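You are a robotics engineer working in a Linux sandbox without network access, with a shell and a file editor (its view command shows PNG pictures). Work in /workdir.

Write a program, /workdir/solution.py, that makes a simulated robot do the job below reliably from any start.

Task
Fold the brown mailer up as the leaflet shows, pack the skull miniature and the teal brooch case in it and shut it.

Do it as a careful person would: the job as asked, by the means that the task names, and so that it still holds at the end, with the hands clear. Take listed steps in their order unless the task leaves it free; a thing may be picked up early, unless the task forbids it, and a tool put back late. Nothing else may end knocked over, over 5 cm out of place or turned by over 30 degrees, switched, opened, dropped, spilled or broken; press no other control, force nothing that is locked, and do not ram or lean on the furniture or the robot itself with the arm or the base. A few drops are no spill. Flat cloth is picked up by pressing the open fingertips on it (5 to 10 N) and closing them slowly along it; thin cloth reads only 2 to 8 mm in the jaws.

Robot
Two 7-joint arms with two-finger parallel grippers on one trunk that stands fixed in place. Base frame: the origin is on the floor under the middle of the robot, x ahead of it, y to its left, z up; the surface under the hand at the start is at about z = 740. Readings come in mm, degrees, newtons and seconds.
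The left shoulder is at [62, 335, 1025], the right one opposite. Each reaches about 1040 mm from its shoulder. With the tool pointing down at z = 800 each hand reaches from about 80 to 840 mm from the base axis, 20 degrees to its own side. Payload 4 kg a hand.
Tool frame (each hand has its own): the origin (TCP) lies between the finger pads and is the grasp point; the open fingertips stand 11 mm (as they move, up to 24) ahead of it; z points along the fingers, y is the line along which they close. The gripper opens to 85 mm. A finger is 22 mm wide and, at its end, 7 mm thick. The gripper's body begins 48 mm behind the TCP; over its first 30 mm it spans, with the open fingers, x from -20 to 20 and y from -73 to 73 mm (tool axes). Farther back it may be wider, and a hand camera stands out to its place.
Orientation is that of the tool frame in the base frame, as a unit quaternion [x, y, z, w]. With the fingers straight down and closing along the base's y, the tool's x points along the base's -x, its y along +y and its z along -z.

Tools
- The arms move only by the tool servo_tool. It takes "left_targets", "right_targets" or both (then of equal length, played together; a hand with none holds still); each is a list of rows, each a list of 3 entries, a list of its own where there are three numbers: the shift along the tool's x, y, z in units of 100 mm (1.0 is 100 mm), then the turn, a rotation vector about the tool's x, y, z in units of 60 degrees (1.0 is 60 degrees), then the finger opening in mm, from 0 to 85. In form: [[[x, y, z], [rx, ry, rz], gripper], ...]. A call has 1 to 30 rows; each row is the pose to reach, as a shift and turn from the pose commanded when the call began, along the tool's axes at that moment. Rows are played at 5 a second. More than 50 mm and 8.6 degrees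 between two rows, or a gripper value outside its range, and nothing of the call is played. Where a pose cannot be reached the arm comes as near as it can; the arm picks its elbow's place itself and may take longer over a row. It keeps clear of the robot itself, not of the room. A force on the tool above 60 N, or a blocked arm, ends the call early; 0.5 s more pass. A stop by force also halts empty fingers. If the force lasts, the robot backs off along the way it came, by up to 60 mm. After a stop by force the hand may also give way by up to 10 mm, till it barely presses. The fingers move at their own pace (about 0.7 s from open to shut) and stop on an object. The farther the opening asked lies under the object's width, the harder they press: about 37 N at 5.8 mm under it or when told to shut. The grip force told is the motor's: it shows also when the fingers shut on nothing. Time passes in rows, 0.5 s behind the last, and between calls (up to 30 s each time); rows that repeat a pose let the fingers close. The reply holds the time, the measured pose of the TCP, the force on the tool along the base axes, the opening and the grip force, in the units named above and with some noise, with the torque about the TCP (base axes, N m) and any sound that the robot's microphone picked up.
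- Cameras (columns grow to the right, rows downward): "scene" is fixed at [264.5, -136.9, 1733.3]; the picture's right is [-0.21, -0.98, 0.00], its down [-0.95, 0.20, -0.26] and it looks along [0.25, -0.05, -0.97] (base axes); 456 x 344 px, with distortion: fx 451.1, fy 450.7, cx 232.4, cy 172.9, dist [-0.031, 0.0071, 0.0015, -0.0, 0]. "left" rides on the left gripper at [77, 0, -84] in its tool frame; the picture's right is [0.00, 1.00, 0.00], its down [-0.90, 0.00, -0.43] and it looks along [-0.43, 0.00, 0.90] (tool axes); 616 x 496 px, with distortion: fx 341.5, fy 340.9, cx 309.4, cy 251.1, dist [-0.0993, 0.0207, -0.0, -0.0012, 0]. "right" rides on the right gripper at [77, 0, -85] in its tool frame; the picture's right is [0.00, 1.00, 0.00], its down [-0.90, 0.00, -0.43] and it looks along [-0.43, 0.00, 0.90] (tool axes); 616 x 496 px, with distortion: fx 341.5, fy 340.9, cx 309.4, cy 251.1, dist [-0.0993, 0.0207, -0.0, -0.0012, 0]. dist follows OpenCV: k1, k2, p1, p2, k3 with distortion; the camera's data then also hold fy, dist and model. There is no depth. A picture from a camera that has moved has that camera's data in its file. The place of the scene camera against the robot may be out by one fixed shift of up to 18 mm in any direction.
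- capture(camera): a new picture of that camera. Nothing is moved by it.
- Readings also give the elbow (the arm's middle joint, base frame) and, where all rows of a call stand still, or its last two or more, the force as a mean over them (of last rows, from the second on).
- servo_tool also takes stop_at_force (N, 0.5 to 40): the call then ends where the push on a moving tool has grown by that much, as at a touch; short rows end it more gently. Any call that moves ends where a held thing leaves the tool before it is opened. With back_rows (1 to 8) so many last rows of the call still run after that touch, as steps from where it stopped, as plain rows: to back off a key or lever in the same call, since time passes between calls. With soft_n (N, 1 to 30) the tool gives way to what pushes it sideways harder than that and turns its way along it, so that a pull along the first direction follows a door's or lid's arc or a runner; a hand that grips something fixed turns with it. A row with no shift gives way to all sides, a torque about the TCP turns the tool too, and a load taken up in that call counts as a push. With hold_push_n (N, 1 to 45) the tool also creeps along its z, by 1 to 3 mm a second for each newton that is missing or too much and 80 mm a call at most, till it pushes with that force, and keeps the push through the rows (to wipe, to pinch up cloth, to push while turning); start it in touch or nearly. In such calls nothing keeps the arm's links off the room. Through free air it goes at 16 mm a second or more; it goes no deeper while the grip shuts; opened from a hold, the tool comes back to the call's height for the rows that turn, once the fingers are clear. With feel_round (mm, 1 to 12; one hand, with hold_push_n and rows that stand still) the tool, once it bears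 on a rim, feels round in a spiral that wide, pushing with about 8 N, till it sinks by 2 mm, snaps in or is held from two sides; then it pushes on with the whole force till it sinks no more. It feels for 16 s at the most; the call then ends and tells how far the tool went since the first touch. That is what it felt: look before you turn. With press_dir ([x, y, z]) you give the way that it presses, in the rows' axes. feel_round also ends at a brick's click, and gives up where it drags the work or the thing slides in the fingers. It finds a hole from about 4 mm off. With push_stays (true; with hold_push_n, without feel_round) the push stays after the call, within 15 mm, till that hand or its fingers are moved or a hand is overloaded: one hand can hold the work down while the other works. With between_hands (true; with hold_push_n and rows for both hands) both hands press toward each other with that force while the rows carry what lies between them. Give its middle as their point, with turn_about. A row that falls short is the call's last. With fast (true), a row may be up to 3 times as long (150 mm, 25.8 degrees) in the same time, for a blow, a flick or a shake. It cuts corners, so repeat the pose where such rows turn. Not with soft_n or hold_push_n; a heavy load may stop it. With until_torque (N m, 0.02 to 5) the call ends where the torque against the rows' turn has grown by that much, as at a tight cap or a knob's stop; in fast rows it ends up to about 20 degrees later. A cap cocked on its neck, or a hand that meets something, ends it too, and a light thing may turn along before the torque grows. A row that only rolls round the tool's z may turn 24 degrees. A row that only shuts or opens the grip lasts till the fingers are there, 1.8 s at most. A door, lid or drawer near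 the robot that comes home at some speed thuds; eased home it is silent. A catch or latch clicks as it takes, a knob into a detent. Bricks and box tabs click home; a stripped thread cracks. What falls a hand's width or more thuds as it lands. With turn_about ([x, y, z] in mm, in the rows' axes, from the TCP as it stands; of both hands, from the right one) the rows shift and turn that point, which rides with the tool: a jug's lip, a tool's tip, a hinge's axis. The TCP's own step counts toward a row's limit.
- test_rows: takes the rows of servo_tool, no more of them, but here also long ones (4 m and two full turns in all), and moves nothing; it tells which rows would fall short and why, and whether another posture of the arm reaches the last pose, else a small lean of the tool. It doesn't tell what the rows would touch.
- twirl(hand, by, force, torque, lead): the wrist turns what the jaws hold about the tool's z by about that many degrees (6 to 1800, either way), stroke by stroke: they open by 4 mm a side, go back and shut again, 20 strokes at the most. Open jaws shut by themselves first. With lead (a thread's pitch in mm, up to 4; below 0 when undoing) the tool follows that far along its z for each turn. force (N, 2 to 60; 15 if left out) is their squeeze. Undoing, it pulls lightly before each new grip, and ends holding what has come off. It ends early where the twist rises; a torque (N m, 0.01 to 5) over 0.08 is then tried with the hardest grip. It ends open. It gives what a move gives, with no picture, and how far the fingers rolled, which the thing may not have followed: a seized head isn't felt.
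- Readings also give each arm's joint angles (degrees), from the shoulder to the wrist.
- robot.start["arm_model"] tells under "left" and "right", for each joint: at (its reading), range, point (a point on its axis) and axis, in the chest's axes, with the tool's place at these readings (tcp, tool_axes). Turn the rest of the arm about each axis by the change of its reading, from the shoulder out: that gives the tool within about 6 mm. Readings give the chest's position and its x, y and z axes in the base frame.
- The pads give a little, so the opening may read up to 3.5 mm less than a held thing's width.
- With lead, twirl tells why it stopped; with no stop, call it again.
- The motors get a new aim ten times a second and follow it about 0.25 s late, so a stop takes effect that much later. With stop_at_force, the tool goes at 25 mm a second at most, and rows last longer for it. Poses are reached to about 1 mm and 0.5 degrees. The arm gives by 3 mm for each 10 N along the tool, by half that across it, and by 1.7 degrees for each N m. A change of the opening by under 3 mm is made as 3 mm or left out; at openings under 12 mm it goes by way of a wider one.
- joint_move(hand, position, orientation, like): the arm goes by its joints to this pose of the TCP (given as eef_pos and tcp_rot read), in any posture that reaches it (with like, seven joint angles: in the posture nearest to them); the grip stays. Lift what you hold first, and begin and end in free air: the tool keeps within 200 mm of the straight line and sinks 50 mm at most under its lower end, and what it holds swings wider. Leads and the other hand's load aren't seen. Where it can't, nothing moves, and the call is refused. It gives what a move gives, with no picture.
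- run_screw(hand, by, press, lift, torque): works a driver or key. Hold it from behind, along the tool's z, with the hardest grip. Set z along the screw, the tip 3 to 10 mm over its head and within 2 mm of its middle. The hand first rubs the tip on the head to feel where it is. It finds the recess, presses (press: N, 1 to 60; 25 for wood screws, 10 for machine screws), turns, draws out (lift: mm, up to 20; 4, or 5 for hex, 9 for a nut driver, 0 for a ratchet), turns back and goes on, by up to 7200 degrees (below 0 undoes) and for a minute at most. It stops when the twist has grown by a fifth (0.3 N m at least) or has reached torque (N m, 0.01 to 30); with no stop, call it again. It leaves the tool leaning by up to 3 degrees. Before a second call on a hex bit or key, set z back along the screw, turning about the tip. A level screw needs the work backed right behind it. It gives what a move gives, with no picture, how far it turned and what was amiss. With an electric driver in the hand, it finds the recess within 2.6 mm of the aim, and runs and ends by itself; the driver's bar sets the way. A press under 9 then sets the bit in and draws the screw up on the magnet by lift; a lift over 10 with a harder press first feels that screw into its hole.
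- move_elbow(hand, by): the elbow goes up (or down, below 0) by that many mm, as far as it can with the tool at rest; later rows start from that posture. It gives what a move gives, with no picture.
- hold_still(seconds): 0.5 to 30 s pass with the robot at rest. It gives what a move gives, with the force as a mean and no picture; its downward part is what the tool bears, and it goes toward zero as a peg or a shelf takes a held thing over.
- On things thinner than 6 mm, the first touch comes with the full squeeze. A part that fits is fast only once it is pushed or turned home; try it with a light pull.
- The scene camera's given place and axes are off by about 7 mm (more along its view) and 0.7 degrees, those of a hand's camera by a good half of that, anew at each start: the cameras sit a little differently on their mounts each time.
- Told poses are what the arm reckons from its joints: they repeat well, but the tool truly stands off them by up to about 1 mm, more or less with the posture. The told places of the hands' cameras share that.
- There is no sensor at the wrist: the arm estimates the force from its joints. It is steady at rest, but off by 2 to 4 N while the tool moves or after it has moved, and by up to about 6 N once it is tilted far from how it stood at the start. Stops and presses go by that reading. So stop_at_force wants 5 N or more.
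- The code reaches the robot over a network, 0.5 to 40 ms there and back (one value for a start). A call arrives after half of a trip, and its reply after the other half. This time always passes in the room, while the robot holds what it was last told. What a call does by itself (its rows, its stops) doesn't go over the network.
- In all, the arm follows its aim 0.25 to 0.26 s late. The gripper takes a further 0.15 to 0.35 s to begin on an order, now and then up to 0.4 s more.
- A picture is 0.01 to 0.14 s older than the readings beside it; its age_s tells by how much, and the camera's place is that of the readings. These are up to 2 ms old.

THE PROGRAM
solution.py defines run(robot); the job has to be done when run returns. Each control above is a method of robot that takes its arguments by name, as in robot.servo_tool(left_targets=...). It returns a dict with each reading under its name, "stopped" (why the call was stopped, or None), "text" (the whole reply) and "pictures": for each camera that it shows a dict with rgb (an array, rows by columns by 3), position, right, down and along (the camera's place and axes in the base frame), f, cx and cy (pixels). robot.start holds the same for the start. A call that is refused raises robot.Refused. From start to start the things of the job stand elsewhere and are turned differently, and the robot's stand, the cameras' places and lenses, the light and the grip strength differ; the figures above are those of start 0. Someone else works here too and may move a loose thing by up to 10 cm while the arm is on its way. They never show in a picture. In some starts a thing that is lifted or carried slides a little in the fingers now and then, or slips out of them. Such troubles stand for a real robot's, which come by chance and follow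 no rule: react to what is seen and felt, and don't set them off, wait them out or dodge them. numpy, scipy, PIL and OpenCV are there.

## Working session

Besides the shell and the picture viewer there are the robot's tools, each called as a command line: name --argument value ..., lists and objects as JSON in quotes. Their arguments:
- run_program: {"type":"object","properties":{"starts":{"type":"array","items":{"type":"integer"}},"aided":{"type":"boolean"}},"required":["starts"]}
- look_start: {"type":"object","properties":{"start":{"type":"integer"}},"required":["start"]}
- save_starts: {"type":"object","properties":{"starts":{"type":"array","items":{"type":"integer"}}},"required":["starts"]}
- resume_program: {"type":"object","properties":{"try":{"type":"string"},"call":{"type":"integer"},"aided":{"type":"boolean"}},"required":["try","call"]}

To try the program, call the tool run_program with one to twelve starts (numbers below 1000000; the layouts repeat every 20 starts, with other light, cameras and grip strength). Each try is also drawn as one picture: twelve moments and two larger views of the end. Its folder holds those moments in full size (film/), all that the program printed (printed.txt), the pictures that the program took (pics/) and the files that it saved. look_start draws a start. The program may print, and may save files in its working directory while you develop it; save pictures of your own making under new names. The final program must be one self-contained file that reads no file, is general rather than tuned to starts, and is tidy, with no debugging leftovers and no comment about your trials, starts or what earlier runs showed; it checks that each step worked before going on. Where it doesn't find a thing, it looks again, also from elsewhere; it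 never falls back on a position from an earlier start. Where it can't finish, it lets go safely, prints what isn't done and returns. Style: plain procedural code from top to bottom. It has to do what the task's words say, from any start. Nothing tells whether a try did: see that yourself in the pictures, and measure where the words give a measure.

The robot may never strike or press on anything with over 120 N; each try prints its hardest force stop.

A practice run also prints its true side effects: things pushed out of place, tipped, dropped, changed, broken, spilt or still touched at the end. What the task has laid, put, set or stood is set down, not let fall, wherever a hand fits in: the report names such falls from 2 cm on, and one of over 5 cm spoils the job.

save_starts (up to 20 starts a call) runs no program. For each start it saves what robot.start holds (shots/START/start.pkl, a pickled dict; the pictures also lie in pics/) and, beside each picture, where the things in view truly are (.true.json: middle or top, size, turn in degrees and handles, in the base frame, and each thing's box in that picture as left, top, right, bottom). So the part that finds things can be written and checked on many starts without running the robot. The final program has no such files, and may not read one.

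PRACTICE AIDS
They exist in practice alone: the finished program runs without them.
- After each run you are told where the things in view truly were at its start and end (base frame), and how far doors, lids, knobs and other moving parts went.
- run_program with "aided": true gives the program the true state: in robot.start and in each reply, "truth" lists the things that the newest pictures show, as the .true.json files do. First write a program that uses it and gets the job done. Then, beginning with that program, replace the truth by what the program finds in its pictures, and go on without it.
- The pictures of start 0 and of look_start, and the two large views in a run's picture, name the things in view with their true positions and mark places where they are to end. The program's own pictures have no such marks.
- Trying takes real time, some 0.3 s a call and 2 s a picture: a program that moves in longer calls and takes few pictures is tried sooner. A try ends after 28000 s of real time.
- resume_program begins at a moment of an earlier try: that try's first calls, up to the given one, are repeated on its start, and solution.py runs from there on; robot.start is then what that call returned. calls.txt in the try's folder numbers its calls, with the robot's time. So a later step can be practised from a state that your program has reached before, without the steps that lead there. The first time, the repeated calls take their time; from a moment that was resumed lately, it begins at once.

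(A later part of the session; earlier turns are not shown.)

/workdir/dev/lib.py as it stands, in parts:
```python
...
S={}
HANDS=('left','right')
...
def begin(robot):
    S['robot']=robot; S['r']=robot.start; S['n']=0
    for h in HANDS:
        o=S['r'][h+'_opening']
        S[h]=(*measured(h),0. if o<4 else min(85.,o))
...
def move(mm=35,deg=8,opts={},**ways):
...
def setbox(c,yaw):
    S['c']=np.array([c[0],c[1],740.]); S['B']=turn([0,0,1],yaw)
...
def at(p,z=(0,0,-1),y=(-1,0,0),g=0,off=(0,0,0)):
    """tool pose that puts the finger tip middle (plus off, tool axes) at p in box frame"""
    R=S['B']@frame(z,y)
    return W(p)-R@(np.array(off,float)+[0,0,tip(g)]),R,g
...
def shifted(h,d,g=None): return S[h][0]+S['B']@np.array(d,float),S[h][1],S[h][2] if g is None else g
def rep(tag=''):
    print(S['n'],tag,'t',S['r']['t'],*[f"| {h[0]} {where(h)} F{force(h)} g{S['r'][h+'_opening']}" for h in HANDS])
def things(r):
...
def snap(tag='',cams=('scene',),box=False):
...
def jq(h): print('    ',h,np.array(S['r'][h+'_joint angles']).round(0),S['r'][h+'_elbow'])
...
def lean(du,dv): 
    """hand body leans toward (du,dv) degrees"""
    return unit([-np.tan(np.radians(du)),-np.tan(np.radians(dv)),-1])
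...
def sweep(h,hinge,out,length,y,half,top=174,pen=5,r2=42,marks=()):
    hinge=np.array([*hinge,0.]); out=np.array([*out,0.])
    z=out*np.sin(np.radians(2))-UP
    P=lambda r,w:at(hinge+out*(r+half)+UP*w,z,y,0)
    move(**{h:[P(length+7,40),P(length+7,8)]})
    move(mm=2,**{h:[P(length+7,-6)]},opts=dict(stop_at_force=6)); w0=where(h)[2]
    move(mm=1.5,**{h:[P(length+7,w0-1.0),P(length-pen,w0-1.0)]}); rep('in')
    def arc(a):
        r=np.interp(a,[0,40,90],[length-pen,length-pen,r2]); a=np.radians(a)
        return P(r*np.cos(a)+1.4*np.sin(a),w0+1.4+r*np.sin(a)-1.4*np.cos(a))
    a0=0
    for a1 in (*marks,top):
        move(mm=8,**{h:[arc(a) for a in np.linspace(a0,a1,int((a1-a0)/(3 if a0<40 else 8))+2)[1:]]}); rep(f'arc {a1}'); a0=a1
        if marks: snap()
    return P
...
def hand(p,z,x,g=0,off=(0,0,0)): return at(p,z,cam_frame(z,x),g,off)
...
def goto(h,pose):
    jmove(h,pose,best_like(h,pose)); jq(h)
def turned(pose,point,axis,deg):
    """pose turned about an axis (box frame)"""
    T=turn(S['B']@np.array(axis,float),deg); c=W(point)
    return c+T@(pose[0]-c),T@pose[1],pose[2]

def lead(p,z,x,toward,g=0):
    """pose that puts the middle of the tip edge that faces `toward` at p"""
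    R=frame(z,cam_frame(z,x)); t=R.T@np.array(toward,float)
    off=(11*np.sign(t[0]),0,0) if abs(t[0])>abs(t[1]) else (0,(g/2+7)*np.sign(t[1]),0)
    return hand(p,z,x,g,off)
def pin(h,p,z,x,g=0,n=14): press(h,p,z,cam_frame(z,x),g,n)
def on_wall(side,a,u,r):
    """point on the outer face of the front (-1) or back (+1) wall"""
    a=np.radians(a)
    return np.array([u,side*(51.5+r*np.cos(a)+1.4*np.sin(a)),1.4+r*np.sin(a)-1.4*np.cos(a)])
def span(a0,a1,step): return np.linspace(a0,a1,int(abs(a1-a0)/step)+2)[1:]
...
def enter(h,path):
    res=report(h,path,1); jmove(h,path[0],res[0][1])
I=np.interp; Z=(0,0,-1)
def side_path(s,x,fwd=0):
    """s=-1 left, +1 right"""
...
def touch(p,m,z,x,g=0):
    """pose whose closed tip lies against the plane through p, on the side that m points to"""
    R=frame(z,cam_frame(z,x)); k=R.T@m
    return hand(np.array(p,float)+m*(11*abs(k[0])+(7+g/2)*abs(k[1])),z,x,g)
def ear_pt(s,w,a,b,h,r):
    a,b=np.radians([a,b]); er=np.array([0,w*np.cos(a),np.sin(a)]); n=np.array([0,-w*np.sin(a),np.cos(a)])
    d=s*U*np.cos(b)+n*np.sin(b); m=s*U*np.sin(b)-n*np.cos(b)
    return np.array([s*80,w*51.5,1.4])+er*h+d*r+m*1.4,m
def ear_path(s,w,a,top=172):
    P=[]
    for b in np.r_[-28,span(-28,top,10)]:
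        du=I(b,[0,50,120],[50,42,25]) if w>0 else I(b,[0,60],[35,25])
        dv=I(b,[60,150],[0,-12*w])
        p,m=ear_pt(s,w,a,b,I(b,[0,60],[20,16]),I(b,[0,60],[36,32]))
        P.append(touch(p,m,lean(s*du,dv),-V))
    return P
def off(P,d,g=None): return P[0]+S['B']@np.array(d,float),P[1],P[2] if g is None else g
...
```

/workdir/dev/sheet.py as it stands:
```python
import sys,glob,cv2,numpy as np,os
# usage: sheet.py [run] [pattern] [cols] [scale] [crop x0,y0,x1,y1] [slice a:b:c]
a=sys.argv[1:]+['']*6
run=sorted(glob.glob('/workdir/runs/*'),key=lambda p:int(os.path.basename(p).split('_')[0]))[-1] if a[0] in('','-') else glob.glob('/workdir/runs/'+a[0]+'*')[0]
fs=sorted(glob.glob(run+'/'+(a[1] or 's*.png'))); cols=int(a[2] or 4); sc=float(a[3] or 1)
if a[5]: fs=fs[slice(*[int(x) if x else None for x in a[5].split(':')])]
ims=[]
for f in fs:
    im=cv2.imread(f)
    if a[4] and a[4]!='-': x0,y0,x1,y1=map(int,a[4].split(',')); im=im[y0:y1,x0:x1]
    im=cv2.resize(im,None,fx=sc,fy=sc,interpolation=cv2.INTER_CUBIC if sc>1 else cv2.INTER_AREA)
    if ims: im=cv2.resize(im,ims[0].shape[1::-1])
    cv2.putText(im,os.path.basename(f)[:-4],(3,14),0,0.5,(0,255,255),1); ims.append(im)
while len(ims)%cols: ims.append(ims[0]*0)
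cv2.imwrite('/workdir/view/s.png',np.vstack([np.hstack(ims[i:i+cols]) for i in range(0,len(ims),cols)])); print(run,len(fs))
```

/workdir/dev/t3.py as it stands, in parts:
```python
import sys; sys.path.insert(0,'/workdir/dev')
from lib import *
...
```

```bash
cd /workdir; ls runs/023_start18/film runs/022_start18/film; python3 - <<'E'
import cv2,glob,numpy as np
a=sorted(glob.glob('runs/022_start18/film/*'))[:3]+sorted(glob.glob('runs/023_start18/film/*'))[:3]
ims=[cv2.imread(f) for f in a]; print(a)
cv2.imwrite('view/s.png',np.vstack([np.hstack(ims[:3]),np.hstack(ims[3:])]))
E
```

```text
runs/022_start18/film:
00_56s.png
01_74s.png
02_85s.png
03_96s.png
04_114s.png
05_138s.png
06_143s.png
07_157s.png
08_162s.png
09_167s.png
10_171s.png
11_174s.png

runs/023_start18/film:
00_127s.png
01_137s.png
02_160s.png
03_168s.png
04_175s.png
05_177s.png
06_182s.png
07_184s.png
08_186s.png
09_188s.png
10_191s.png
11_191s.png
['runs/022_start18/film/00_56s.png', 'runs/022_start18/film/01_74s.png', 'runs/022_start18/film/02_85s.png', 'runs/023_start18/film/00_127s.png', 'runs/023_start18/film/01_137s.png', 'runs/023_start18/film/02_160s.png']
```

View /workdir/view/s.png

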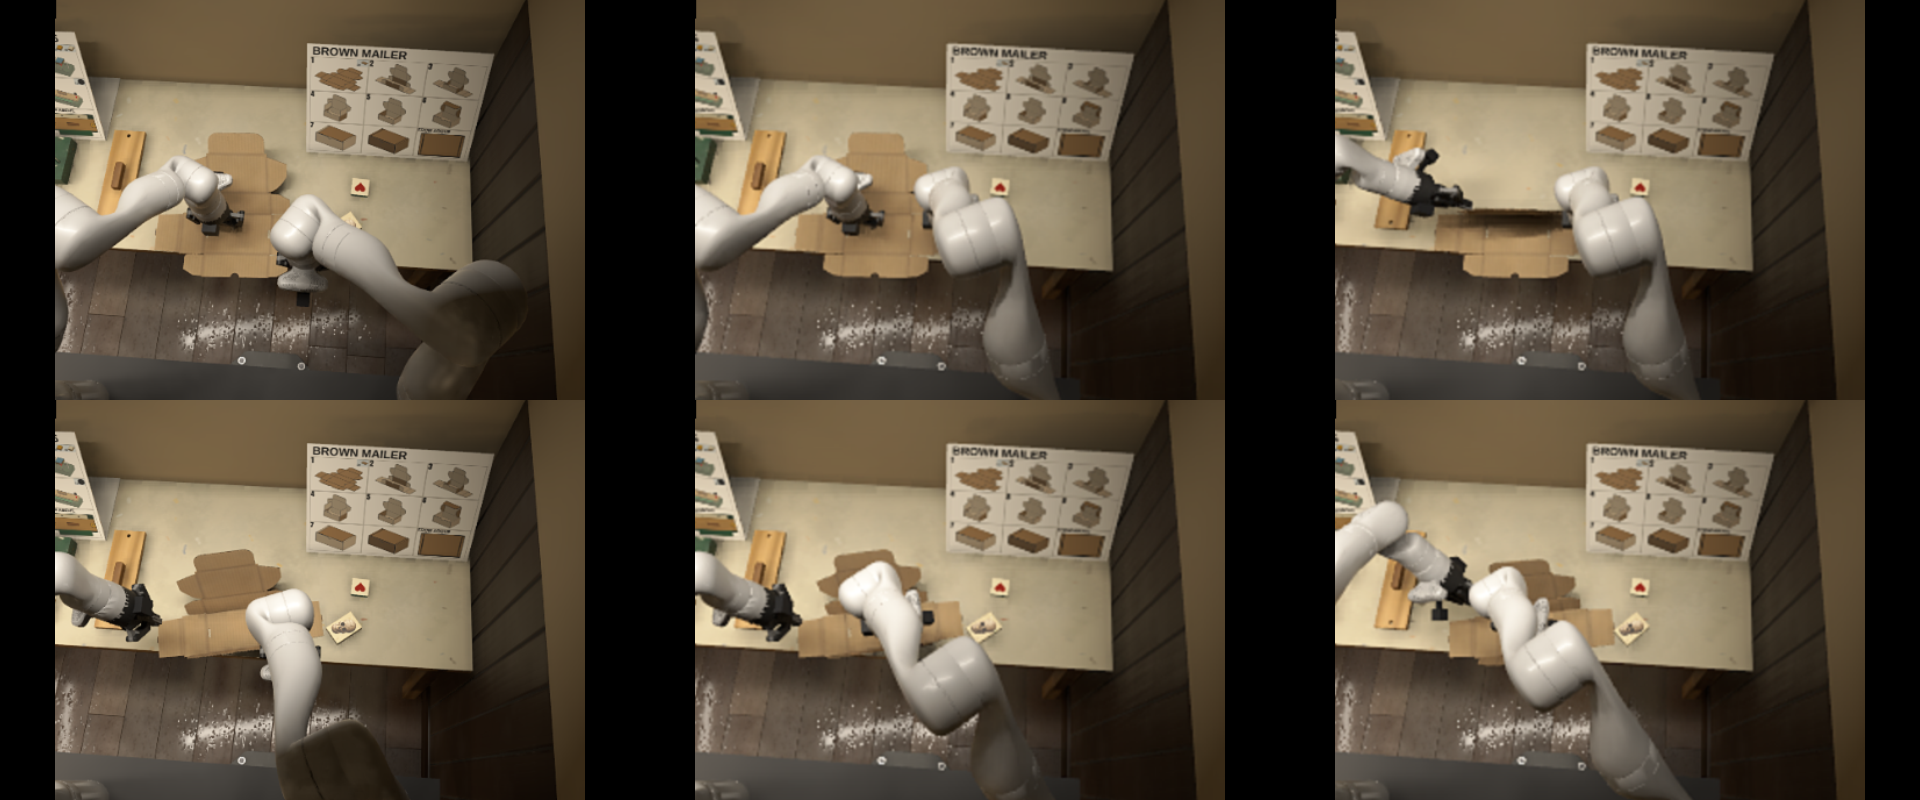

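```bash
cd /workdir; cat >> dev/lib.py <<'E'
def jaws(h,g): move(**{h:[(S[h][0],S[h][1],g)]*2})
def pinch_front(h,s):
    goto(h,hand((45*s,-58,130),Z,s*U,50)); jaws(h,50)
    move(**{h:[hand((45*s,-58,22),Z,s*U,50)]}); move(mm=6,**{h:[hand((45*s,-51.5,24),Z,s*U,0)]*4}); rep('pinch')
def ears(h,s,a=70):
    F=ear_path(s,-1,90); B=ear_path(s,1,a)
    enter(h,[off(F[0],(20*s,0,110))]+F+[off(F[-1],(0,20,70)),off(B[0],(60*s,0,40))]+B); jaws(h,0)
    move(**{h:[F[0]]}); move(mm=10,**{h:F})
    move(**{h:[off(F[-1],(0,25,0)),off(F[-1],(0,30,70)),off(B[0],(70*s,-50,70)),off(B[0],(50*s,0,20)),B[0]]})
    move(mm=10,**{h:B})
    move(**{h:[off(B[-1],(0,-25,0)),off(B[-1],(0,-30,70)),off(B[-1],(100*s,-30,120))]}); snap(cams=('scene',h))
E
cat > solution.py <<'E'
import sys; sys.path.insert(0,'/workdir/dev')
from lib import *
def run(robot):
    begin(robot); setbox([487,34],-78)
    pinch_front('right',1)
    move(right=[shifted('right',(0,0,3))]); setbox([510,60],-90)
    move(right=[hand((45,-51.5,27),Z,U,0),hand((45,-51.5,24),Z,U,0)]); rep('placed'); snap(box=True)
    ears('left',-1)
    A,B,C=side_path(-1,-V)
    out=off(A[0],(-45,0,4))
    enter('left',[off(out,(0,0,110)),out]+A+B+C); jq('left')
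    H=S['right']
    move(left=[out],right=[off(turned(H,(205,0,0),V,6),(0,0,-1))]); snap(cams=('scene','left'))
    move(mm=15,left=[A[0]]); rep('under')
    move(mm=8,right=[H]); rep('down'); snap(cams=('scene','left'))
    move(mm=12,left=A[:9]); rep('A'); snap(cams=('scene','left'))
    move(mm=12,left=A[9:]); rep('A'); snap(cams=('scene','left'))
    move(mm=8,left=B[:7]); rep('B'); snap(cams=('scene','left'))
    move(mm=8,left=B[7:]); rep('B'); snap(cams=('scene','left'))
    move(mm=8,left=C[:5]); rep('C'); snap(cams=('scene','left'))
    move(mm=8,left=C[5:9]); rep('C'); snap(cams=('scene','left'))
    move(mm=8,left=C[9:]+C[-1:]*2); rep('C'); snap(cams=('scene','left','right'))
E
```

```text
(no output)
```

resume_program --try "021_start18" --call 93 --aided true

```text
start 18: the program ran to its end; ended at 193 s after 46 calls; force stops 0; side effects: art mailer front is still touched; art mailer left side is still touched; art mailer left inner is still touched; picture: runs/024_start18/film.png
truly, at the start (base frame, mm): brown mailer middle [589.0, 18.0, 741.0], turned -86.0 degrees; skull miniature middle [520.0, -220.0, 748.0], turned -165.0 degrees; brown mailer inside top [593.0, 19.0, 743.0], turned -86.0 degrees; teal brooch case middle [613.0, -260.0, 748.0], turned 87.0 degrees; brown mailer right inner wall middle [600.0, -158.0, 741.0], turned to -0.0 degrees (shut 90.0, open 0.0); brown mailer right front ear middle [517.0, -89.0, 741.0], turned to -0.0 degrees (shut 90.0, open 0.0); brown mailer left front ear middle [504.0, 116.0, 741.0], turned to -0.0 degrees (shut 90.0, open 0.0); brown mailer right wall top middle [598.0, -126.0, 741.0], turned to -0.0 degrees (shut 90.0, open 0.0); brown mailer front wall middle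 [509.0, 13.0, 741.0], turned to 0.0 degrees (shut 90.0, open 0.0); brown mailer right outer wall middle [596.0, -94.0, 741.0], turned to -0.0 degrees (shut 90.0, open 0.0); brown mailer left outer wall middle [583.0, 131.0, 741.0], turned to -0.0 degrees (shut 90.0, open 0.0); brown mailer left wall top middle [581.0, 163.0, 741.0], turned to -0.0 degrees (shut 90.0, open 0.0); brown mailer left inner wall middle [579.0, 194.0, 741.0], turned to -0.0 degrees (shut 90.0, open 0.0); leaflet middle [802.0, -325.0, 873.0], turned -90.0 degrees; brown mailer left back ear middle [662.0, 125.0, 741.0], turned to 0.0 degrees (shut 90.0, open 0.0); brown mailer right back ear middle [675.0, -79.0, 741.0], turned to 0.0 degrees (shut 90.0, open 0.0)
truly, at the end (base frame, mm): brown mailer middle [511.0, 60.0, 742.0], turned -90.0 degrees; skull miniature middle [503.0, -225.0, 748.0], turned -142.0 degrees; brown mailer inside top [515.0, 60.0, 743.0], turned -90.0 degrees; teal brooch case middle [613.0, -260.0, 748.0], turned 87.0 degrees; brown mailer left inner wall middle [511.0, 133.0, 776.0], turned to 119.7 degrees (shut 90.0, open 0.0); brown mailer left wall top middle [511.0, 140.0, 802.0], turned to 50.4 degrees (shut 90.0, open 0.0); brown mailer left outer wall middle [511.0, 143.0, 771.0], turned to 90.0 degrees (shut 90.0, open 0.0); brown mailer left front ear middle [482.0, 140.0, 769.0], turned to 89.5 degrees (shut 90.0, open 0.0); brown mailer front wall middle [459.0, 60.0, 770.0], turned to 89.8 degrees (shut 90.0, open 0.0); brown mailer right front ear middle [459.0, -42.0, 769.0], turned to -0.6 degrees (shut 90.0, open 0.0); brown mailer right outer wall middle [511.0, -53.0, 742.0], turned to 0.7 degrees (shut 90.0, open 0.0); brown mailer back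 wall middle [575.0, 60.0, 768.0], turned to 64.6 degrees (shut 90.0, open 0.0); brown mailer left lid wing middle [608.0, 153.0, 839.0], turned to 0.9 degrees (shut 90.0, open 0.0); brown mailer right wall top middle [510.0, -85.0, 742.0], turned to 1.2 degrees (shut 90.0, open 0.0); brown mailer right back ear middle [575.0, -43.0, 766.0], turned to -2.6 degrees (shut 90.0, open 0.0); brown mailer lid middle [608.0, 60.0, 839.0], turned to -0.0 degrees (shut 90.0, open 0.0)
truly, parts that move: brown mailer right inner wall turns from 90 (shut) to 0 (open) degrees: -0 at the start, -0 to 1.2 on the way, 1.2 at the end; brown mailer right front ear turns from 90 (shut) to 0 (open) degrees: -0 at the start, -0.7 to -0 on the way, -0.6 at the end; brown mailer left front ear turns from 90 (shut) to 0 (open) degrees: -0 at the start, -0.7 to 169.2 on the way, 89.5 at the end; brown mailer right wall top turns from 90 (shut) to 0 (open) degrees: -0 at the start, -0.4 to 1.5 on the way, 1.2 at the end; brown mailer front wall turns from 90 (shut) to 0 (open) degrees: 0 at the start, 0 to 90 on the way, 89.8 at the end; brown mailer right outer wall turns from 90 (shut) to 0 (open) degrees: -0 at the start, -0 to 2.8 on the way, 0.7 at the end; brown mailer left outer wall turns from 90 (shut) to 0 (open) degrees: -0 at the start, -0 to 90.4 on the way, 90 at the end; brown mailer left wall top turns from 90 (shut) to 0 (open) degrees: -0 at the start, -0 to 67.1 on the way, 50.4 at the end
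SNAP  ([511.0, 60.0, 742.0], -90.0, 0) BW=69 FW=90 LFE=-1 LLW=1 RBE=-3 RFE=-1
  left 23 q0 [ -7.  27.   0. 117. 133. -52.  42.] q1 [ 10.  41.   1. 110. 119. -26.  44.] mar 24.0 j 4 elbow y 262.0 434.0 z 1227.0
16 SNAP  ([511.0, 59.0, 741.0], -90.0, 0) BW=63 FW=90 LBE=83 LFE=85 LLW=1 RBE=-3 RFE=-1
  left 23 q0 [-13.  45.  20.  95. 126. -82.  60.] q1 [ 44.  46.  34.  98. 146. -47.   6.] mar 29.0 j 5 elbow y 121.0 425.0 z 1249.0
     left [-14.  45.  19.  95. 126. -81.  59.] [349.0, 406.9, 1320.8]
20 SNAP  ([510.0, 58.0, 757.0], -90.0, 7) BW=64 FW=85 LFE=85 RBE=-3 RFE=-1 RIW=1 ROW=3 RWT=2
21 under t 177.2 | l [-190.1    0.2   11. ] F[-0.1 -2.1 -1.3] g0.0 | r [ 48.9 -52.4  39.6] F[-0.3 -0.5 -0.2] g2.7
22 down t 178.4 | l [-190.3    0.    11. ] F[-0.1 -2.3 -1.8] g0.0 | r [ 45.2 -52.2  24.7] F[ 0.4 -0.   2.5] g2.7
24 SNAP  ([511.0, 59.0, 742.0], -90.0, 0) BW=65 FW=90 LBE=83 LFE=85 LIW=5 LOW=11 LWT=6 RBE=-3 RFE=-1 ROW=1 RWT=1
25 A t 180.8 | l [-163.5    0.3   67. ] F[-1.2 -2.9 -1. ] g0.0 | r [ 44.9 -52.3  24.5] F[-0.8  0.   1.9] g2.7
27 SNAP  ([511.0, 59.0, 742.0], -90.0, 0) BW=65 FW=90 LBE=83 LFE=85 LIW=7 LLW=1 LOW=39 LWT=8 RBE=-3 RFE=-1 ROW=1 RWT=1
28 A t 183.2 | l [-94.8   0.3 101.7] F[-1.4 -1.2 -0.3] g0.0 | r [ 45.2 -52.5  24.5] F[ 0.5 -0.1  1.1] g2.7
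30 SNAP  ([511.0, 59.0, 741.0], -90.0, 0) BW=65 FW=90 LBE=86 LFE=89 LIW=5 LLW=1 LOW=83 LWT=6 RBE=-3 RFE=-1 ROW=1 RWT=1
31 B t 185.3 | l [-75.5   0.6  86. ] F[-2.3 -1.3  3.9] g38.1 | r [ 45.1 -52.4  24.4] F[0.2 0.7 1.3] g2.7
33 SNAP  ([511.0, 59.0, 742.0], -90.0, 0) BW=65 FW=90 LBE=91 LFE=90 LIW=13 LLW=1 LOW=90 LWT=34 RFE=-1 ROW=1 RWT=1
34 B t 187.1 | l [-75.2   0.3  60. ] F[-0.9 -1.2  4.9] g62.9 | r [ 45.1 -52.4  24.4] F[-2.2  0.9  0.8] g2.7
36 SNAP  ([511.0, 59.0, 742.0], -90.0, 0) BW=65 FW=90 LBE=96 LFE=90 LIW=25 LLW=1 LOW=90 LWT=67 RFE=-1 ROW=1 RWT=1
37 C t 189.0 | l [-68.1  -0.2  39.1] F[-1.5 -2.6  2.4] g48.9 | r [ 44.6 -52.5  24.2] F[-2.3  1.8 -2.2] g2.7
39 SNAP  ([510.0, 59.0, 742.0], -90.0, 0) BW=64 FW=90 LBE=95 LFE=90 LIW=59 LLW=1 LOW=90 LWT=66 RFE=-1 ROW=1 RWT=1
40 C t 190.4 | l [-71.    0.4  28.1] F[ 1.6 -1.5  6.4] g28.9 | r [ 44.8 -52.4  24.4] F[0.  0.4 1.8] g2.7
42 SNAP  ([511.0, 59.0, 742.0], -90.0, 0) BW=64 FW=90 LBE=88 LFE=89 LIW=89 LLW=1 LOW=88 LWT=62 RFE=-1 ROW=1 RWT=1
43 C t 192.9 | l [-77.4   0.7  24. ] F[ 2.1 -3.5  6.2] g14.3 | r [ 44.1 -52.   24.4] F[-1.5  1.1  1. ] g2.7
46 SNAP  ([511.0, 60.0, 742.0], -90.0, 0) BW=65 FW=90 LBE=90 LFE=90 LIW=120 LLW=1 LOW=90 LWT=50 RBE=-3 RFE=-1 ROW=1 RWT=1
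```

```bash
cd /workdir; python3 dev/sheet.py 024 's0[34]*_left.png' 3 0.62; python3 - <<'E'
import cv2,numpy as np
a=cv2.imread('view/s.png'); b=cv2.imread('runs/024_start18/s046_right.png'); b=cv2.resize(b,None,fx=.9,fy=.9)
o=np.zeros((max(a.shape[0],b.shape[0]),a.shape[1]+b.shape[1],3),np.uint8); o[:a.shape[0],:a.shape[1]]=a; o[:b.shape[0],a.shape[1]:]=b; cv2.imwrite('view/s.png',o)
E
tail -4 runs/024_start18/calls.txt
```

```text
/workdir/runs/024_start18 6
136 192.9 s servo_tool
137 192.9 s capture
138 193.0 s capture
139 193.0 s capture
```

View /workdir/view/s.png

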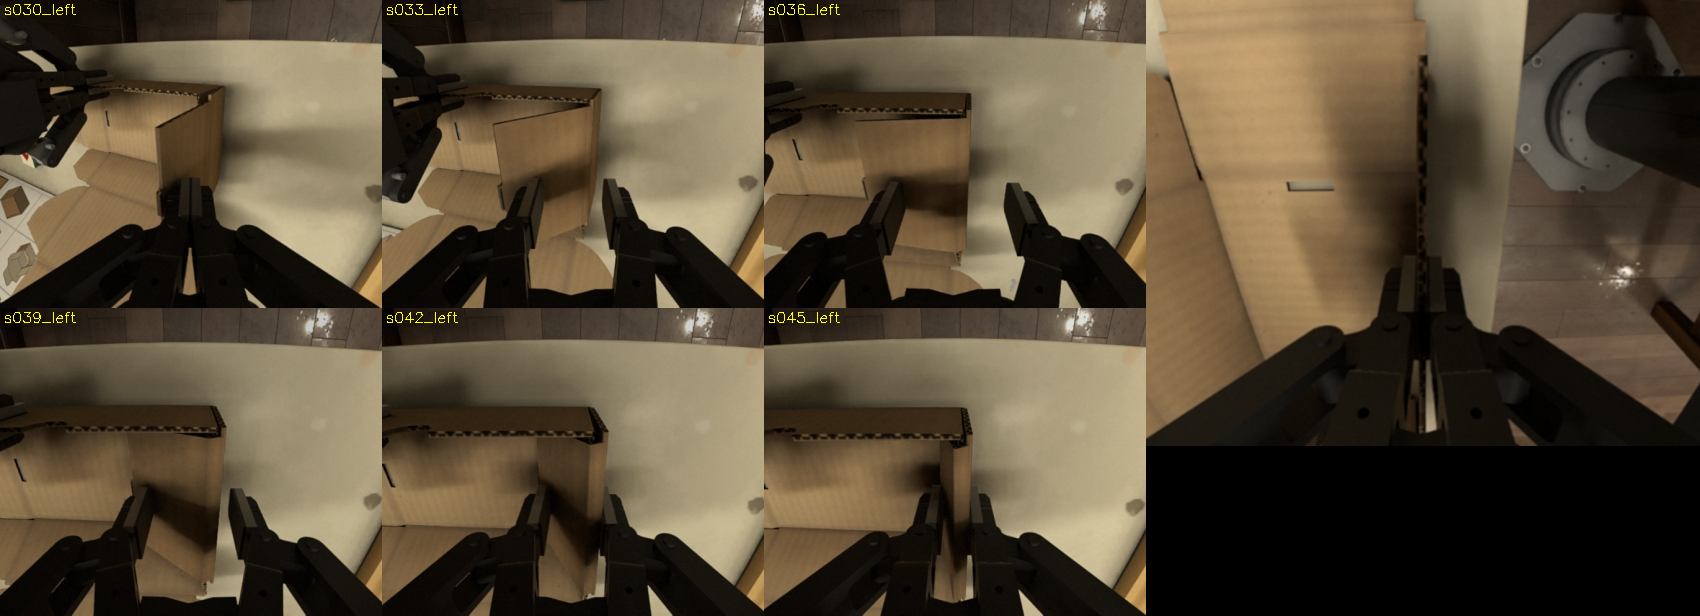

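```bash
cd /workdir; python3 - <<'E'
import re
s=open('dev/lib.py').read()
s=s.replace("""g{S['r'][h+'_opening']}" for h in HANDS])""","""g{S['r'][h+'_opening']}/{S['r'][h+'_finger_force']:.0f}" for h in HANDS])""")
open('dev/lib.py','w').write(s)
E
cat > solution.py <<'E'
import sys; sys.path.insert(0,'/workdir/dev')
from lib import *
def run(robot):
    begin(robot); setbox([511,60],-90); S['right']=hand((44.5,-52,24),Z,U,0); rep(); snap(cams=('left',))
    P=lambda w,g:hand((-79.7,0,w),Z,-V,g)
    move(left=[P(24,0)]*4); rep('squeeze'); snap(cams=('left',))
    for w in (21,18,15,12):
        move(mm=2,left=[P(w,0)]*2); rep('drag'); snap(cams=('left',))
    snap()
    move(right=[hand((44.5,-52,24),Z,U,30)]*3); rep('open'); snap(cams=('scene','left'))
    move(right=[hand((44.5,-52,90),Z,U,30)]); snap(cams=('scene','left'))
E
```

```text
(no output)
```

resume_program --try "024_start18" --call 139 --aided true

```text
start 18: the program ran to its end; ended at 203 s after 18 calls; force stops 0; side effects: art mailer left side is still touched; art mailer left inner is still touched; picture: runs/025_start18/film.png
truly, at the start (base frame, mm): brown mailer middle [589.0, 18.0, 741.0], turned -86.0 degrees; skull miniature middle [520.0, -220.0, 748.0], turned -165.0 degrees; brown mailer inside top [593.0, 19.0, 743.0], turned -86.0 degrees; teal brooch case middle [613.0, -260.0, 748.0], turned 87.0 degrees; brown mailer right inner wall middle [600.0, -158.0, 741.0], turned to -0.0 degrees (shut 90.0, open 0.0); brown mailer right front ear middle [517.0, -89.0, 741.0], turned to -0.0 degrees (shut 90.0, open 0.0); brown mailer left front ear middle [504.0, 116.0, 741.0], turned to -0.0 degrees (shut 90.0, open 0.0); brown mailer right wall top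 middle [598.0, -126.0, 741.0], turned to -0.0 degrees (shut 90.0, open 0.0); brown mailer front wall middle [509.0, 13.0, 741.0], turned to 0.0 degrees (shut 90.0, open 0.0); brown mailer right outer wall middle [596.0, -94.0, 741.0], turned to -0.0 degrees (shut 90.0, open 0.0); brown mailer left outer wall middle [583.0, 131.0, 741.0], turned to -0.0 degrees (shut 90.0, open 0.0); brown mailer left wall top middle [581.0, 163.0, 741.0], turned to -0.0 degrees (shut 90.0, open 0.0); brown mailer left inner wall middle [579.0, 194.0, 741.0], turned to -0.0 degrees (shut 90.0, open 0.0); leaflet middle [802.0, -325.0, 873.0], turned -90.0 degrees; brown mailer left back ear middle [662.0, 125.0, 741.0], turned to 0.0 degrees (shut 90.0, open 0.0); brown mailer right back ear middle [675.0, -79.0, 741.0], turned to 0.0 degrees (shut 90.0, open 0.0)
truly, at the end (base frame, mm): brown mailer middle [511.0, 60.0, 742.0], turned -90.0 degrees; skull miniature middle [503.0, -225.0, 748.0], turned -142.0 degrees; brown mailer inside top [515.0, 60.0, 743.0], turned -90.0 degrees; teal brooch case middle [613.0, -260.0, 748.0], turned 87.0 degrees; brown mailer left inner wall middle [511.0, 137.0, 775.0], turned to 122.9 degrees (shut 90.0, open 0.0); brown mailer left wall top middle [511.0, 140.0, 801.0], turned to 56.4 degrees (shut 90.0, open 0.0); brown mailer left outer wall middle [511.0, 143.0, 771.0], turned to 90.5 degrees (shut 90.0, open 0.0); brown mailer left front ear middle [482.0, 140.0, 769.0], turned to 89.9 degrees (shut 90.0, open 0.0); brown mailer front wall middle [459.0, 60.0, 770.0], turned to 89.8 degrees (shut 90.0, open 0.0); brown mailer right front ear middle [459.0, -42.0, 769.0], turned to -0.6 degrees (shut 90.0, open 0.0); brown mailer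 back wall middle [575.0, 60.0, 768.0], turned to 65.2 degrees (shut 90.0, open 0.0); brown mailer left lid wing middle [607.0, 154.0, 840.0], turned to 0.9 degrees (shut 90.0, open 0.0); brown mailer lid middle [608.0, 61.0, 840.0], turned to -0.0 degrees (shut 90.0, open 0.0); brown mailer right outer wall middle [511.0, -52.0, 742.0], turned to 0.6 degrees (shut 90.0, open 0.0); brown mailer right back ear middle [575.0, -42.0, 766.0], turned to -2.6 degrees (shut 90.0, open 0.0); brown mailer right lid wing middle [608.0, -32.0, 840.0], turned to -0.4 degrees (shut 90.0, open 0.0)
truly, parts that move: brown mailer right inner wall turns from 90 (shut) to 0 (open) degrees: -0 at the start, -0 to 1.2 on the way, 1.2 at the end; brown mailer right front ear turns from 90 (shut) to 0 (open) degrees: -0 at the start, -0.7 to -0 on the way, -0.6 at the end; brown mailer left front ear turns from 90 (shut) to 0 (open) degrees: -0 at the start, -0.7 to 169.2 on the way, 89.9 at the end; brown mailer right wall top turns from 90 (shut) to 0 (open) degrees: -0 at the start, -0.4 to 1.5 on the way, 1.2 at the end; brown mailer front wall turns from 90 (shut) to 0 (open) degrees: 0 at the start, 0 to 90 on the way, 89.8 at the end; brown mailer right outer wall turns from 90 (shut) to 0 (open) degrees: -0 at the start, -0 to 2.8 on the way, 0.6 at the end; brown mailer left outer wall turns from 90 (shut) to 0 (open) degrees: -0 at the start, -0 to 90.5 on the way, 90.5 at the end; brown mailer left wall top turns from 90 (shut) to 0 (open) degrees: -0 at the start, -0 to 67.1 on the way, 56.4 at the end
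0  t 193.0 | l [-77.4   0.5  24. ] F[ 2.5 -2.7  5.2] g14.9/16 | r [ 44.  -52.4  24.3] F[-1.8  1.7  0. ] g2.7/31
1 SNAP  ([511.0, 60.0, 742.0], -90.0, 0) BW=65 FW=90 LBE=89 LFE=90 LIW=120 LLW=1 LOW=90 LWT=50 RBE=-3 RFE=-1 ROW=1 RWT=1
2 squeeze t 195.0 | l [-79.4   0.1  23.3] F[ 4.4 -2.2  3.7] g11.1/35 | r [ 43.7 -52.2  24.7] F[-2.7  2.2 -0.3] g2.7/31
3 SNAP  ([511.0, 60.0, 742.0], -90.0, 0) BW=65 FW=90 LBE=90 LFE=90 LIW=124 LLW=1 LOW=90 LWT=51 RBE=-3 RFE=-1 ROW=1 RWT=1
4 drag t 196.2 | l [-79.5   0.1  23.2] F[ 3.3 -3.4  8.2] g10.8/34 | r [ 43.7 -52.2  24.5] F[-2.9  2.5 -0.6] g2.7/31
5 SNAP  ([511.0, 60.0, 742.0], -90.0, 0) BW=65 FW=90 LBE=90 LFE=90 LIW=124 LLW=1 LOW=90 LWT=52 RBE=-3 RFE=-1 ROW=1 RWT=1
6 drag t 197.3 | l [-79.6   0.1  23.1] F[ 2.6 -5.1 14. ] g10.8/34 | r [ 43.8 -52.2  24.5] F[-2.9  2.9 -1.2] g2.7/31
7 SNAP  ([511.0, 60.0, 742.0], -90.0, 0) BW=65 FW=90 LBE=90 LFE=90 LIW=124 LLW=1 LOW=90 LWT=52 RBE=-3 RFE=-1 ROW=1 RWT=1
8 drag t 198.5 | l [-79.6   0.2  23. ] F[ 1.9 -7.  20.1] g10.5/33 | r [ 43.8 -52.1  24.4] F[-3.2  3.1 -1.3] g2.7/31
9 SNAP  ([511.0, 60.0, 742.0], -90.0, 0) BW=65 FW=90 LBE=90 LFE=90 LIW=124 LLW=1 LOW=90 LWT=53 RBE=-3 RFE=-1 ROW=1 RWT=1
10 drag t 199.7 | l [-80.4   0.2  22.5] F[-0.1 -7.3 25.4] g9.2/28 | r [ 43.8 -52.1  24.4] F[-2.6  2.9 -0.9] g2.7/30
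11 SNAP  ([511.0, 60.0, 742.0], -90.0, 0) BW=65 FW=90 LBE=90 LFE=90 LIW=123 LLW=1 LOW=90 LWT=57 RBE=-3 RFE=-1 ROW=1 RWT=1
12 SNAP  ([511.0, 60.0, 742.0], -90.0, 0) BW=65 FW=90 LFE=90 LIW=123 LLW=1 LOW=90 LWT=57 RBE=-3 RFE=-1 ROW=1 RWT=1
13 open t 201.3 | l [-80.4   0.4  22.4] F[-1.1 -8.  27.2] g9.2/28 | r [ 45.  -53.   24.5] F[-0.6  1.2  0. ] g30.0/0
15 SNAP  ([511.0, 60.0, 742.0], -90.0, 0) BW=65 FW=90 LFE=90 LIW=123 LLW=1 LOW=90 LWT=56 RBE=-3 RFE=-1 ROW=1 RWT=1
18 SNAP  ([511.0, 60.0, 742.0], -90.0, 0) BW=65 FW=90 LFE=90 LIW=123 LLW=1 LOW=90 LWT=56 RBE=-3 RFE=-1 ROW=1
```

```bash
cd /workdir; cat >> dev/lib.py <<'E'
def ear_path(s,w,a,top=172,b0=-65):
    P=[]
    for b in np.r_[b0,span(b0,top,10)]:
        du=I(b,[0,50,120],[50,42,25]) if w>0 else I(b,[0,60],[35,25])
        dv=I(b,[60,150],[0,-12*w])
        p,m=ear_pt(s,w,a,b,I(b,[0,60],[20,16]),I(b,[0,60],[36,32]))
        P.append(touch(p,m,lean(s*du,dv),-V))
    return P
E
cat > solution.py <<'E'
import sys; sys.path.insert(0,'/workdir/dev')
from lib import *
def run(robot):
    begin(robot); setbox([474,38],-87)
    goto('right',hand((175,0,130),Z,U,60)); jaws('right',60)
    pin('right',(175,0,0),Z,U,60,18); rep('held')
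    move(left=[shifted('left',(0,-10,60),0),hand((-120,30,130),lean(-20,0),V),hand((-190,160,70),lean(-48,0),V)]); snap(box=True)
    def arc(a):
        return lead(on_wall(1,a,I(a,[105,130],[-95,-10]),I(a,[105,130],[113,52])),lean(I(a,[95,130],[-48,-8]),0),V,-V)
    move(left=[arc(20)]); 
    move(mm=14,left=[arc(a) for a in span(20,135,5)]); a0=135
    for a1 in (160,175,190):
        move(mm=5,left=[arc(a) for a in span(a0,a1,3)],opts=dict(stop_at_force=30)); rep(f'arc {a1}'); a0=a1; snap(cams=('scene','right'))
    move(mm=20,left=[arc(a) for a in span(175,75,8)]+[hand((-190,130,130),lean(-48,0),V)]); rep('back'); snap(cams=('scene','right'))
    move(left=[hand((-230,20,150),lean(-15,0),-V),hand((-60,10,120),lean(0,-12),-V,70)]); jq('left')
    pin('left',(-60,28,0),lean(0,-12),-V,70,22); rep('held'); 
    move(right=[shifted('right',(0,0,160),0)]); snap(cams=('scene','right'),box=True)
    def arc(a,r): return lead(on_wall(-1,a,58,r),lean(I(a,[0,70],[10,25]),I(a,[20,80],[-48,-8])),-V,V)
    enter('right',[off(arc(35,130),(0,0,70)),arc(-15,80),arc(-22,48)]+[arc(a,48) for a in span(-22,180,10)]); jaws('right',0)
    move(right=[arc(35,130),arc(-15,80),arc(-22,48)])
    move(mm=10,right=[arc(a,48) for a in span(-22,135,7)]); rep('135'); snap(cams=('scene','right')); a0=135
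    for a1 in (160,175,190):
        move(mm=5,right=[arc(a,50) for a in span(a0,a1,3)],opts=dict(stop_at_force=30)); rep(f'arc {a1}'); a0=a1; snap(cams=('scene','right'))
    move(right=[arc(a,50) for a in (170,150,120,90,70)]+[arc(70,110),at((150,-100,150),g=0)]); snap(cams=('scene','right'))
    move(left=[shifted('left',(0,-15,70)),shifted('left',(-100,-40,160))]); snap(cams=('scene','right','left'))
E
```

```text
(no output)
```

resume_program --try "020_start18" --call 41 --aided true

```text
start 18: the program ran to its end; ended at 143 s after 54 calls; force stops 0; side effects: none; picture: runs/026_start18/film.png
truly, at the start (base frame, mm): brown mailer middle [589.0, 18.0, 741.0], turned -86.0 degrees; skull miniature middle [520.0, -220.0, 748.0], turned -165.0 degrees; brown mailer inside top [593.0, 19.0, 743.0], turned -86.0 degrees; teal brooch case middle [613.0, -260.0, 748.0], turned 87.0 degrees; brown mailer right inner wall middle [600.0, -158.0, 741.0], turned to -0.0 degrees (shut 90.0, open 0.0); brown mailer right front ear middle [517.0, -89.0, 741.0], turned to -0.0 degrees (shut 90.0, open 0.0); brown mailer left front ear middle [504.0, 116.0, 741.0], turned to -0.0 degrees (shut 90.0, open 0.0); brown mailer right wall top middle [598.0, -126.0, 741.0], turned to -0.0 degrees (shut 90.0, open 0.0); brown mailer front wall middle [509.0, 13.0, 741.0], turned to 0.0 degrees (shut 90.0, open 0.0); brown mailer right outer wall middle [596.0, -94.0, 741.0], turned to -0.0 degrees (shut 90.0, open 0.0); brown mailer left outer wall middle [583.0, 131.0, 741.0], turned to -0.0 degrees (shut 90.0, open 0.0); brown mailer left wall top middle [581.0, 163.0, 741.0], turned to -0.0 degrees (shut 90.0, open 0.0); brown mailer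 left inner wall middle [579.0, 194.0, 741.0], turned to -0.0 degrees (shut 90.0, open 0.0); leaflet middle [802.0, -325.0, 873.0], turned -90.0 degrees; brown mailer left back ear middle [662.0, 125.0, 741.0], turned to 0.0 degrees (shut 90.0, open 0.0); brown mailer right back ear middle [675.0, -79.0, 741.0], turned to 0.0 degrees (shut 90.0, open 0.0)
truly, at the end (base frame, mm): brown mailer middle [474.0, 38.0, 742.0], turned -87.0 degrees; skull miniature middle [503.0, -225.0, 748.0], turned -142.0 degrees; brown mailer inside top [478.0, 38.0, 743.0], turned -87.0 degrees; teal brooch case middle [613.0, -260.0, 748.0], turned 87.0 degrees; brown mailer left lid wing middle [531.0, 134.0, 849.0], turned to 1.4 degrees (shut 90.0, open 0.0); brown mailer left wall top middle [467.0, 182.0, 742.0], turned to 0.0 degrees (shut 90.0, open 0.0); brown mailer left inner wall middle [465.0, 214.0, 742.0], turned to 0.0 degrees (shut 90.0, open 0.0); brown mailer right front ear middle [400.0, -69.0, 741.0], turned to 1.3 degrees (shut 90.0, open 0.0); brown mailer tuck flap middle [543.0, 41.0, 924.0], turned to -0.0 degrees (shut 90.0, open 0.0); brown mailer right lid wing middle [541.0, -52.0, 849.0], turned to -0.4 degrees (shut 90.0, open 0.0); brown mailer left back ear middle [536.0, 139.0, 768.0], turned to -34.3 degrees (shut 90.0, open 0.0); brown mailer left outer wall middle [468.0, 150.0, 742.0], turned to 0.1 degrees (shut 90.0, open 0.0); brown mailer lid middle [536.0, 41.0, 849.0], turned to 0.6 degrees (shut 90.0, open 0.0); brown mailer left front ear middle [390.0, 136.0, 741.0], turned to 0.0 degrees (shut 90.0, open 0.0); brown mailer right wall top middle [481.0, -107.0, 742.0], turned to -0.4 degrees (shut 90.0, open 0.0); brown mailer right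 inner wall middle [483.0, -138.0, 742.0], turned to 0.4 degrees (shut 90.0, open 0.0)
truly, parts that move: brown mailer right inner wall turns from 90 (shut) to 0 (open) degrees: -0 at the start, -0 to 0.6 on the way, 0.4 at the end; brown mailer right front ear turns from 90 (shut) to 0 (open) degrees: -0 at the start, -0 to 1.4 on the way, 1.3 at the end; brown mailer left front ear turns from 90 (shut) to 0 (open) degrees: -0 at the start, -0 to -0 on the way, 0 at the end; brown mailer right wall top turns from 90 (shut) to 0 (open) degrees: -0 at the start, -0.5 to -0 on the way, -0.4 at the end; brown mailer front wall turns from 90 (shut) to 0 (open) degrees: 0 at the start, -3.3 to 1.1 on the way, -2.9 at the end; brown mailer right outer wall turns from 90 (shut) to 0 (open) degrees: -0 at the start, -0.1 to 0.2 on the way, 0.1 at the end; brown mailer left outer wall turns from 90 (shut) to 0 (open) degrees: -0 at the start, -0 to 0.4 on the way, 0.1 at the end; brown mailer left wall top turns from 90 (shut) to 0 (open) degrees: -0 at the start, -0 to -0 on the way, 0 at the end
.0, 742.0], -87.0, 0) BW=41 LBE=1 LLW=1
11 arc 160 t 88.8 | l [-10.5  20.7  33. ] F[-4.   4.4 20.9] g0.0/26 | r [174.1   0.6   2.3] F[ 1.8 -2.9 18.1] g61.6/6
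13 SNAP  ([473.0, 37.0, 741.0], -87.0, 0) BW=144 FW=1 LBE=-13 LLW=1 L=1 RBE=-13 RFE=1
14 arc 175 t 90.6 | l [-9.5 18.9 27.3] F[-6.9  2.6 33.3] g0.0/26 | r [174.1   0.6   2.4] F[ 1.9 -2.7 17.8] g61.6/6
16 SNAP  ([473.0, 37.0, 741.0], -87.0, 0) BW=150 FW=1 LBE=-29 LLW=1 L=1 RBE=-29 RFE=1
17 arc 190 t 92.5 | l [-8.8 16.6 18.7] F[-8.  -3.6 43.7] g0.0/26 | r [174.1   0.6   2.4] F[ 1.7 -2.3 17.5] g61.6/6
19 SNAP  ([473.0, 37.0, 741.0], -87.0, 0) BW=161 FW=1 LBE=-61 LLW=1 L=1 RBE=-61 RFE=1
20 back t 97.9 | l [-190.9  129.9  130. ] F[ 2.7 -2.2  1. ] g0.0/29 | r [174.    0.7   2.3] F[ 1.7 -2.8 18.2] g61.6/6
22 SNAP  ([473.0, 38.0, 742.0], -87.0, 0) BW=89 FW=1 LBE=-34 LLW=1 RBE=-34 RFE=1 RIW=1
     left [  74.   40.   63.  107.  -43.   48. -175.] [146.0, 66.2, 1341.0]
27 held t 109.9 | l [-59.5  27.7   4.2] F[-3.1 -7.3 21.8] g72.4/10 | r [173.9   0.8   2. ] F[ 1.3 -2.  17.3] g61.3/5
30 SNAP  ([474.0, 38.0, 741.0], -87.0, 0) BW=84 FW=1 LBE=-34 LLW=1 L=1 RBE=-34
  right -2 q0 [ 59.  17. -20. 144. 102.  37.   5.] q1 [  5.  45. -29. 115. 174.  -8. -16.] mar -1.0 j 4 elbow y -313.0 12.0 z 1221.0
   ! 33 ['right hand out of reach, approached as far as the arm can: row 1 (row 1: joint 4 at its end (1 is at the shoulder); short by 9.0 mm and 0.0 degrees)']
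35 135 t 129.8 | l [-59.   28.8   4.7] F[-1.9 -4.3 21.2] g72.4/9 | r [ 58.  -29.1  36.3] F[-0.6 -0.7  0. ] g0.0/29
37 SNAP  ([475.0, 38.0, 742.0], -87.0, 0) BW=84 FW=-3 LBE=-34 LLW=1 L=1 RBE=-34 RFE=1
38 arc 160 t 132.3 | l [-59.   28.8   4.7] F[-1.9 -4.4 21.2] g72.4/9 | r [ 58.2 -15.8  19.4] F[-0.2 -0.2 -0.1] g0.0/29
40 SNAP  ([475.0, 38.0, 742.0], -87.0, 0) BW=84 FW=-3 LBE=-34 LLW=1 L=1 RBE=-34 RFE=1
41 arc 175 t 134.1 | l [-59.   28.8   4.7] F[-1.9 -4.2 21.2] g72.4/9 | r [ 58.6 -12.5   6.7] F[-1.5  0.6  0.7] g0.0/29
43 SNAP  ([475.0, 38.0, 742.0], -87.0, 0) BW=84 FW=-3 LBE=-34 LLW=1 L=1 RBE=-34 RFE=1
44 arc 190 t 135.9 | l [-59.3  28.9   4.6] F[-2.  -3.7 20.5] g72.1/9 | r [ 58.6 -11.6   4.2] F[ 3.9 -3.4 22.3] g0.0/28
46 SNAP  ([475.0, 38.0, 741.0], -87.0, 0) BW=84 FW=-1 LBE=-34 LLW=1 L=1 RBE=-34 RFE=1
49 SNAP  ([475.0, 38.0, 742.0], -87.0, 0) BW=84 FW=-1 LBE=-34 LLW=1 L=1 RBE=-34 RFE=1
   ! 50 ['stopped in row 3 (left hand): the held thing left the tool; the commanded pose is now the measured one']
54 SNAP  ([474.0, 38.0, 742.0], -87.0, 0) LBE=-34 LLW=1 L=1 RFE=1
```

```bash
cd /workdir; tail -28 runs/026_start18/calls.txt | head -12; python3 dev/sheet.py 026 's0[1-4]*_right.png' 4 0.7
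```

```text
68 109.9 s servo_tool
69 111.4 s servo_tool
70 111.4 s capture
71 111.5 s capture
72 118.1 s joint_move
73 119.1 s servo_tool
74 121.2 s servo_tool
75 127.9 s servo_tool
76 129.8 s servo_tool
77 129.9 s capture
78 129.9 s capture
79 132.3 s servo_tool
/workdir/runs/026_start18 10
```

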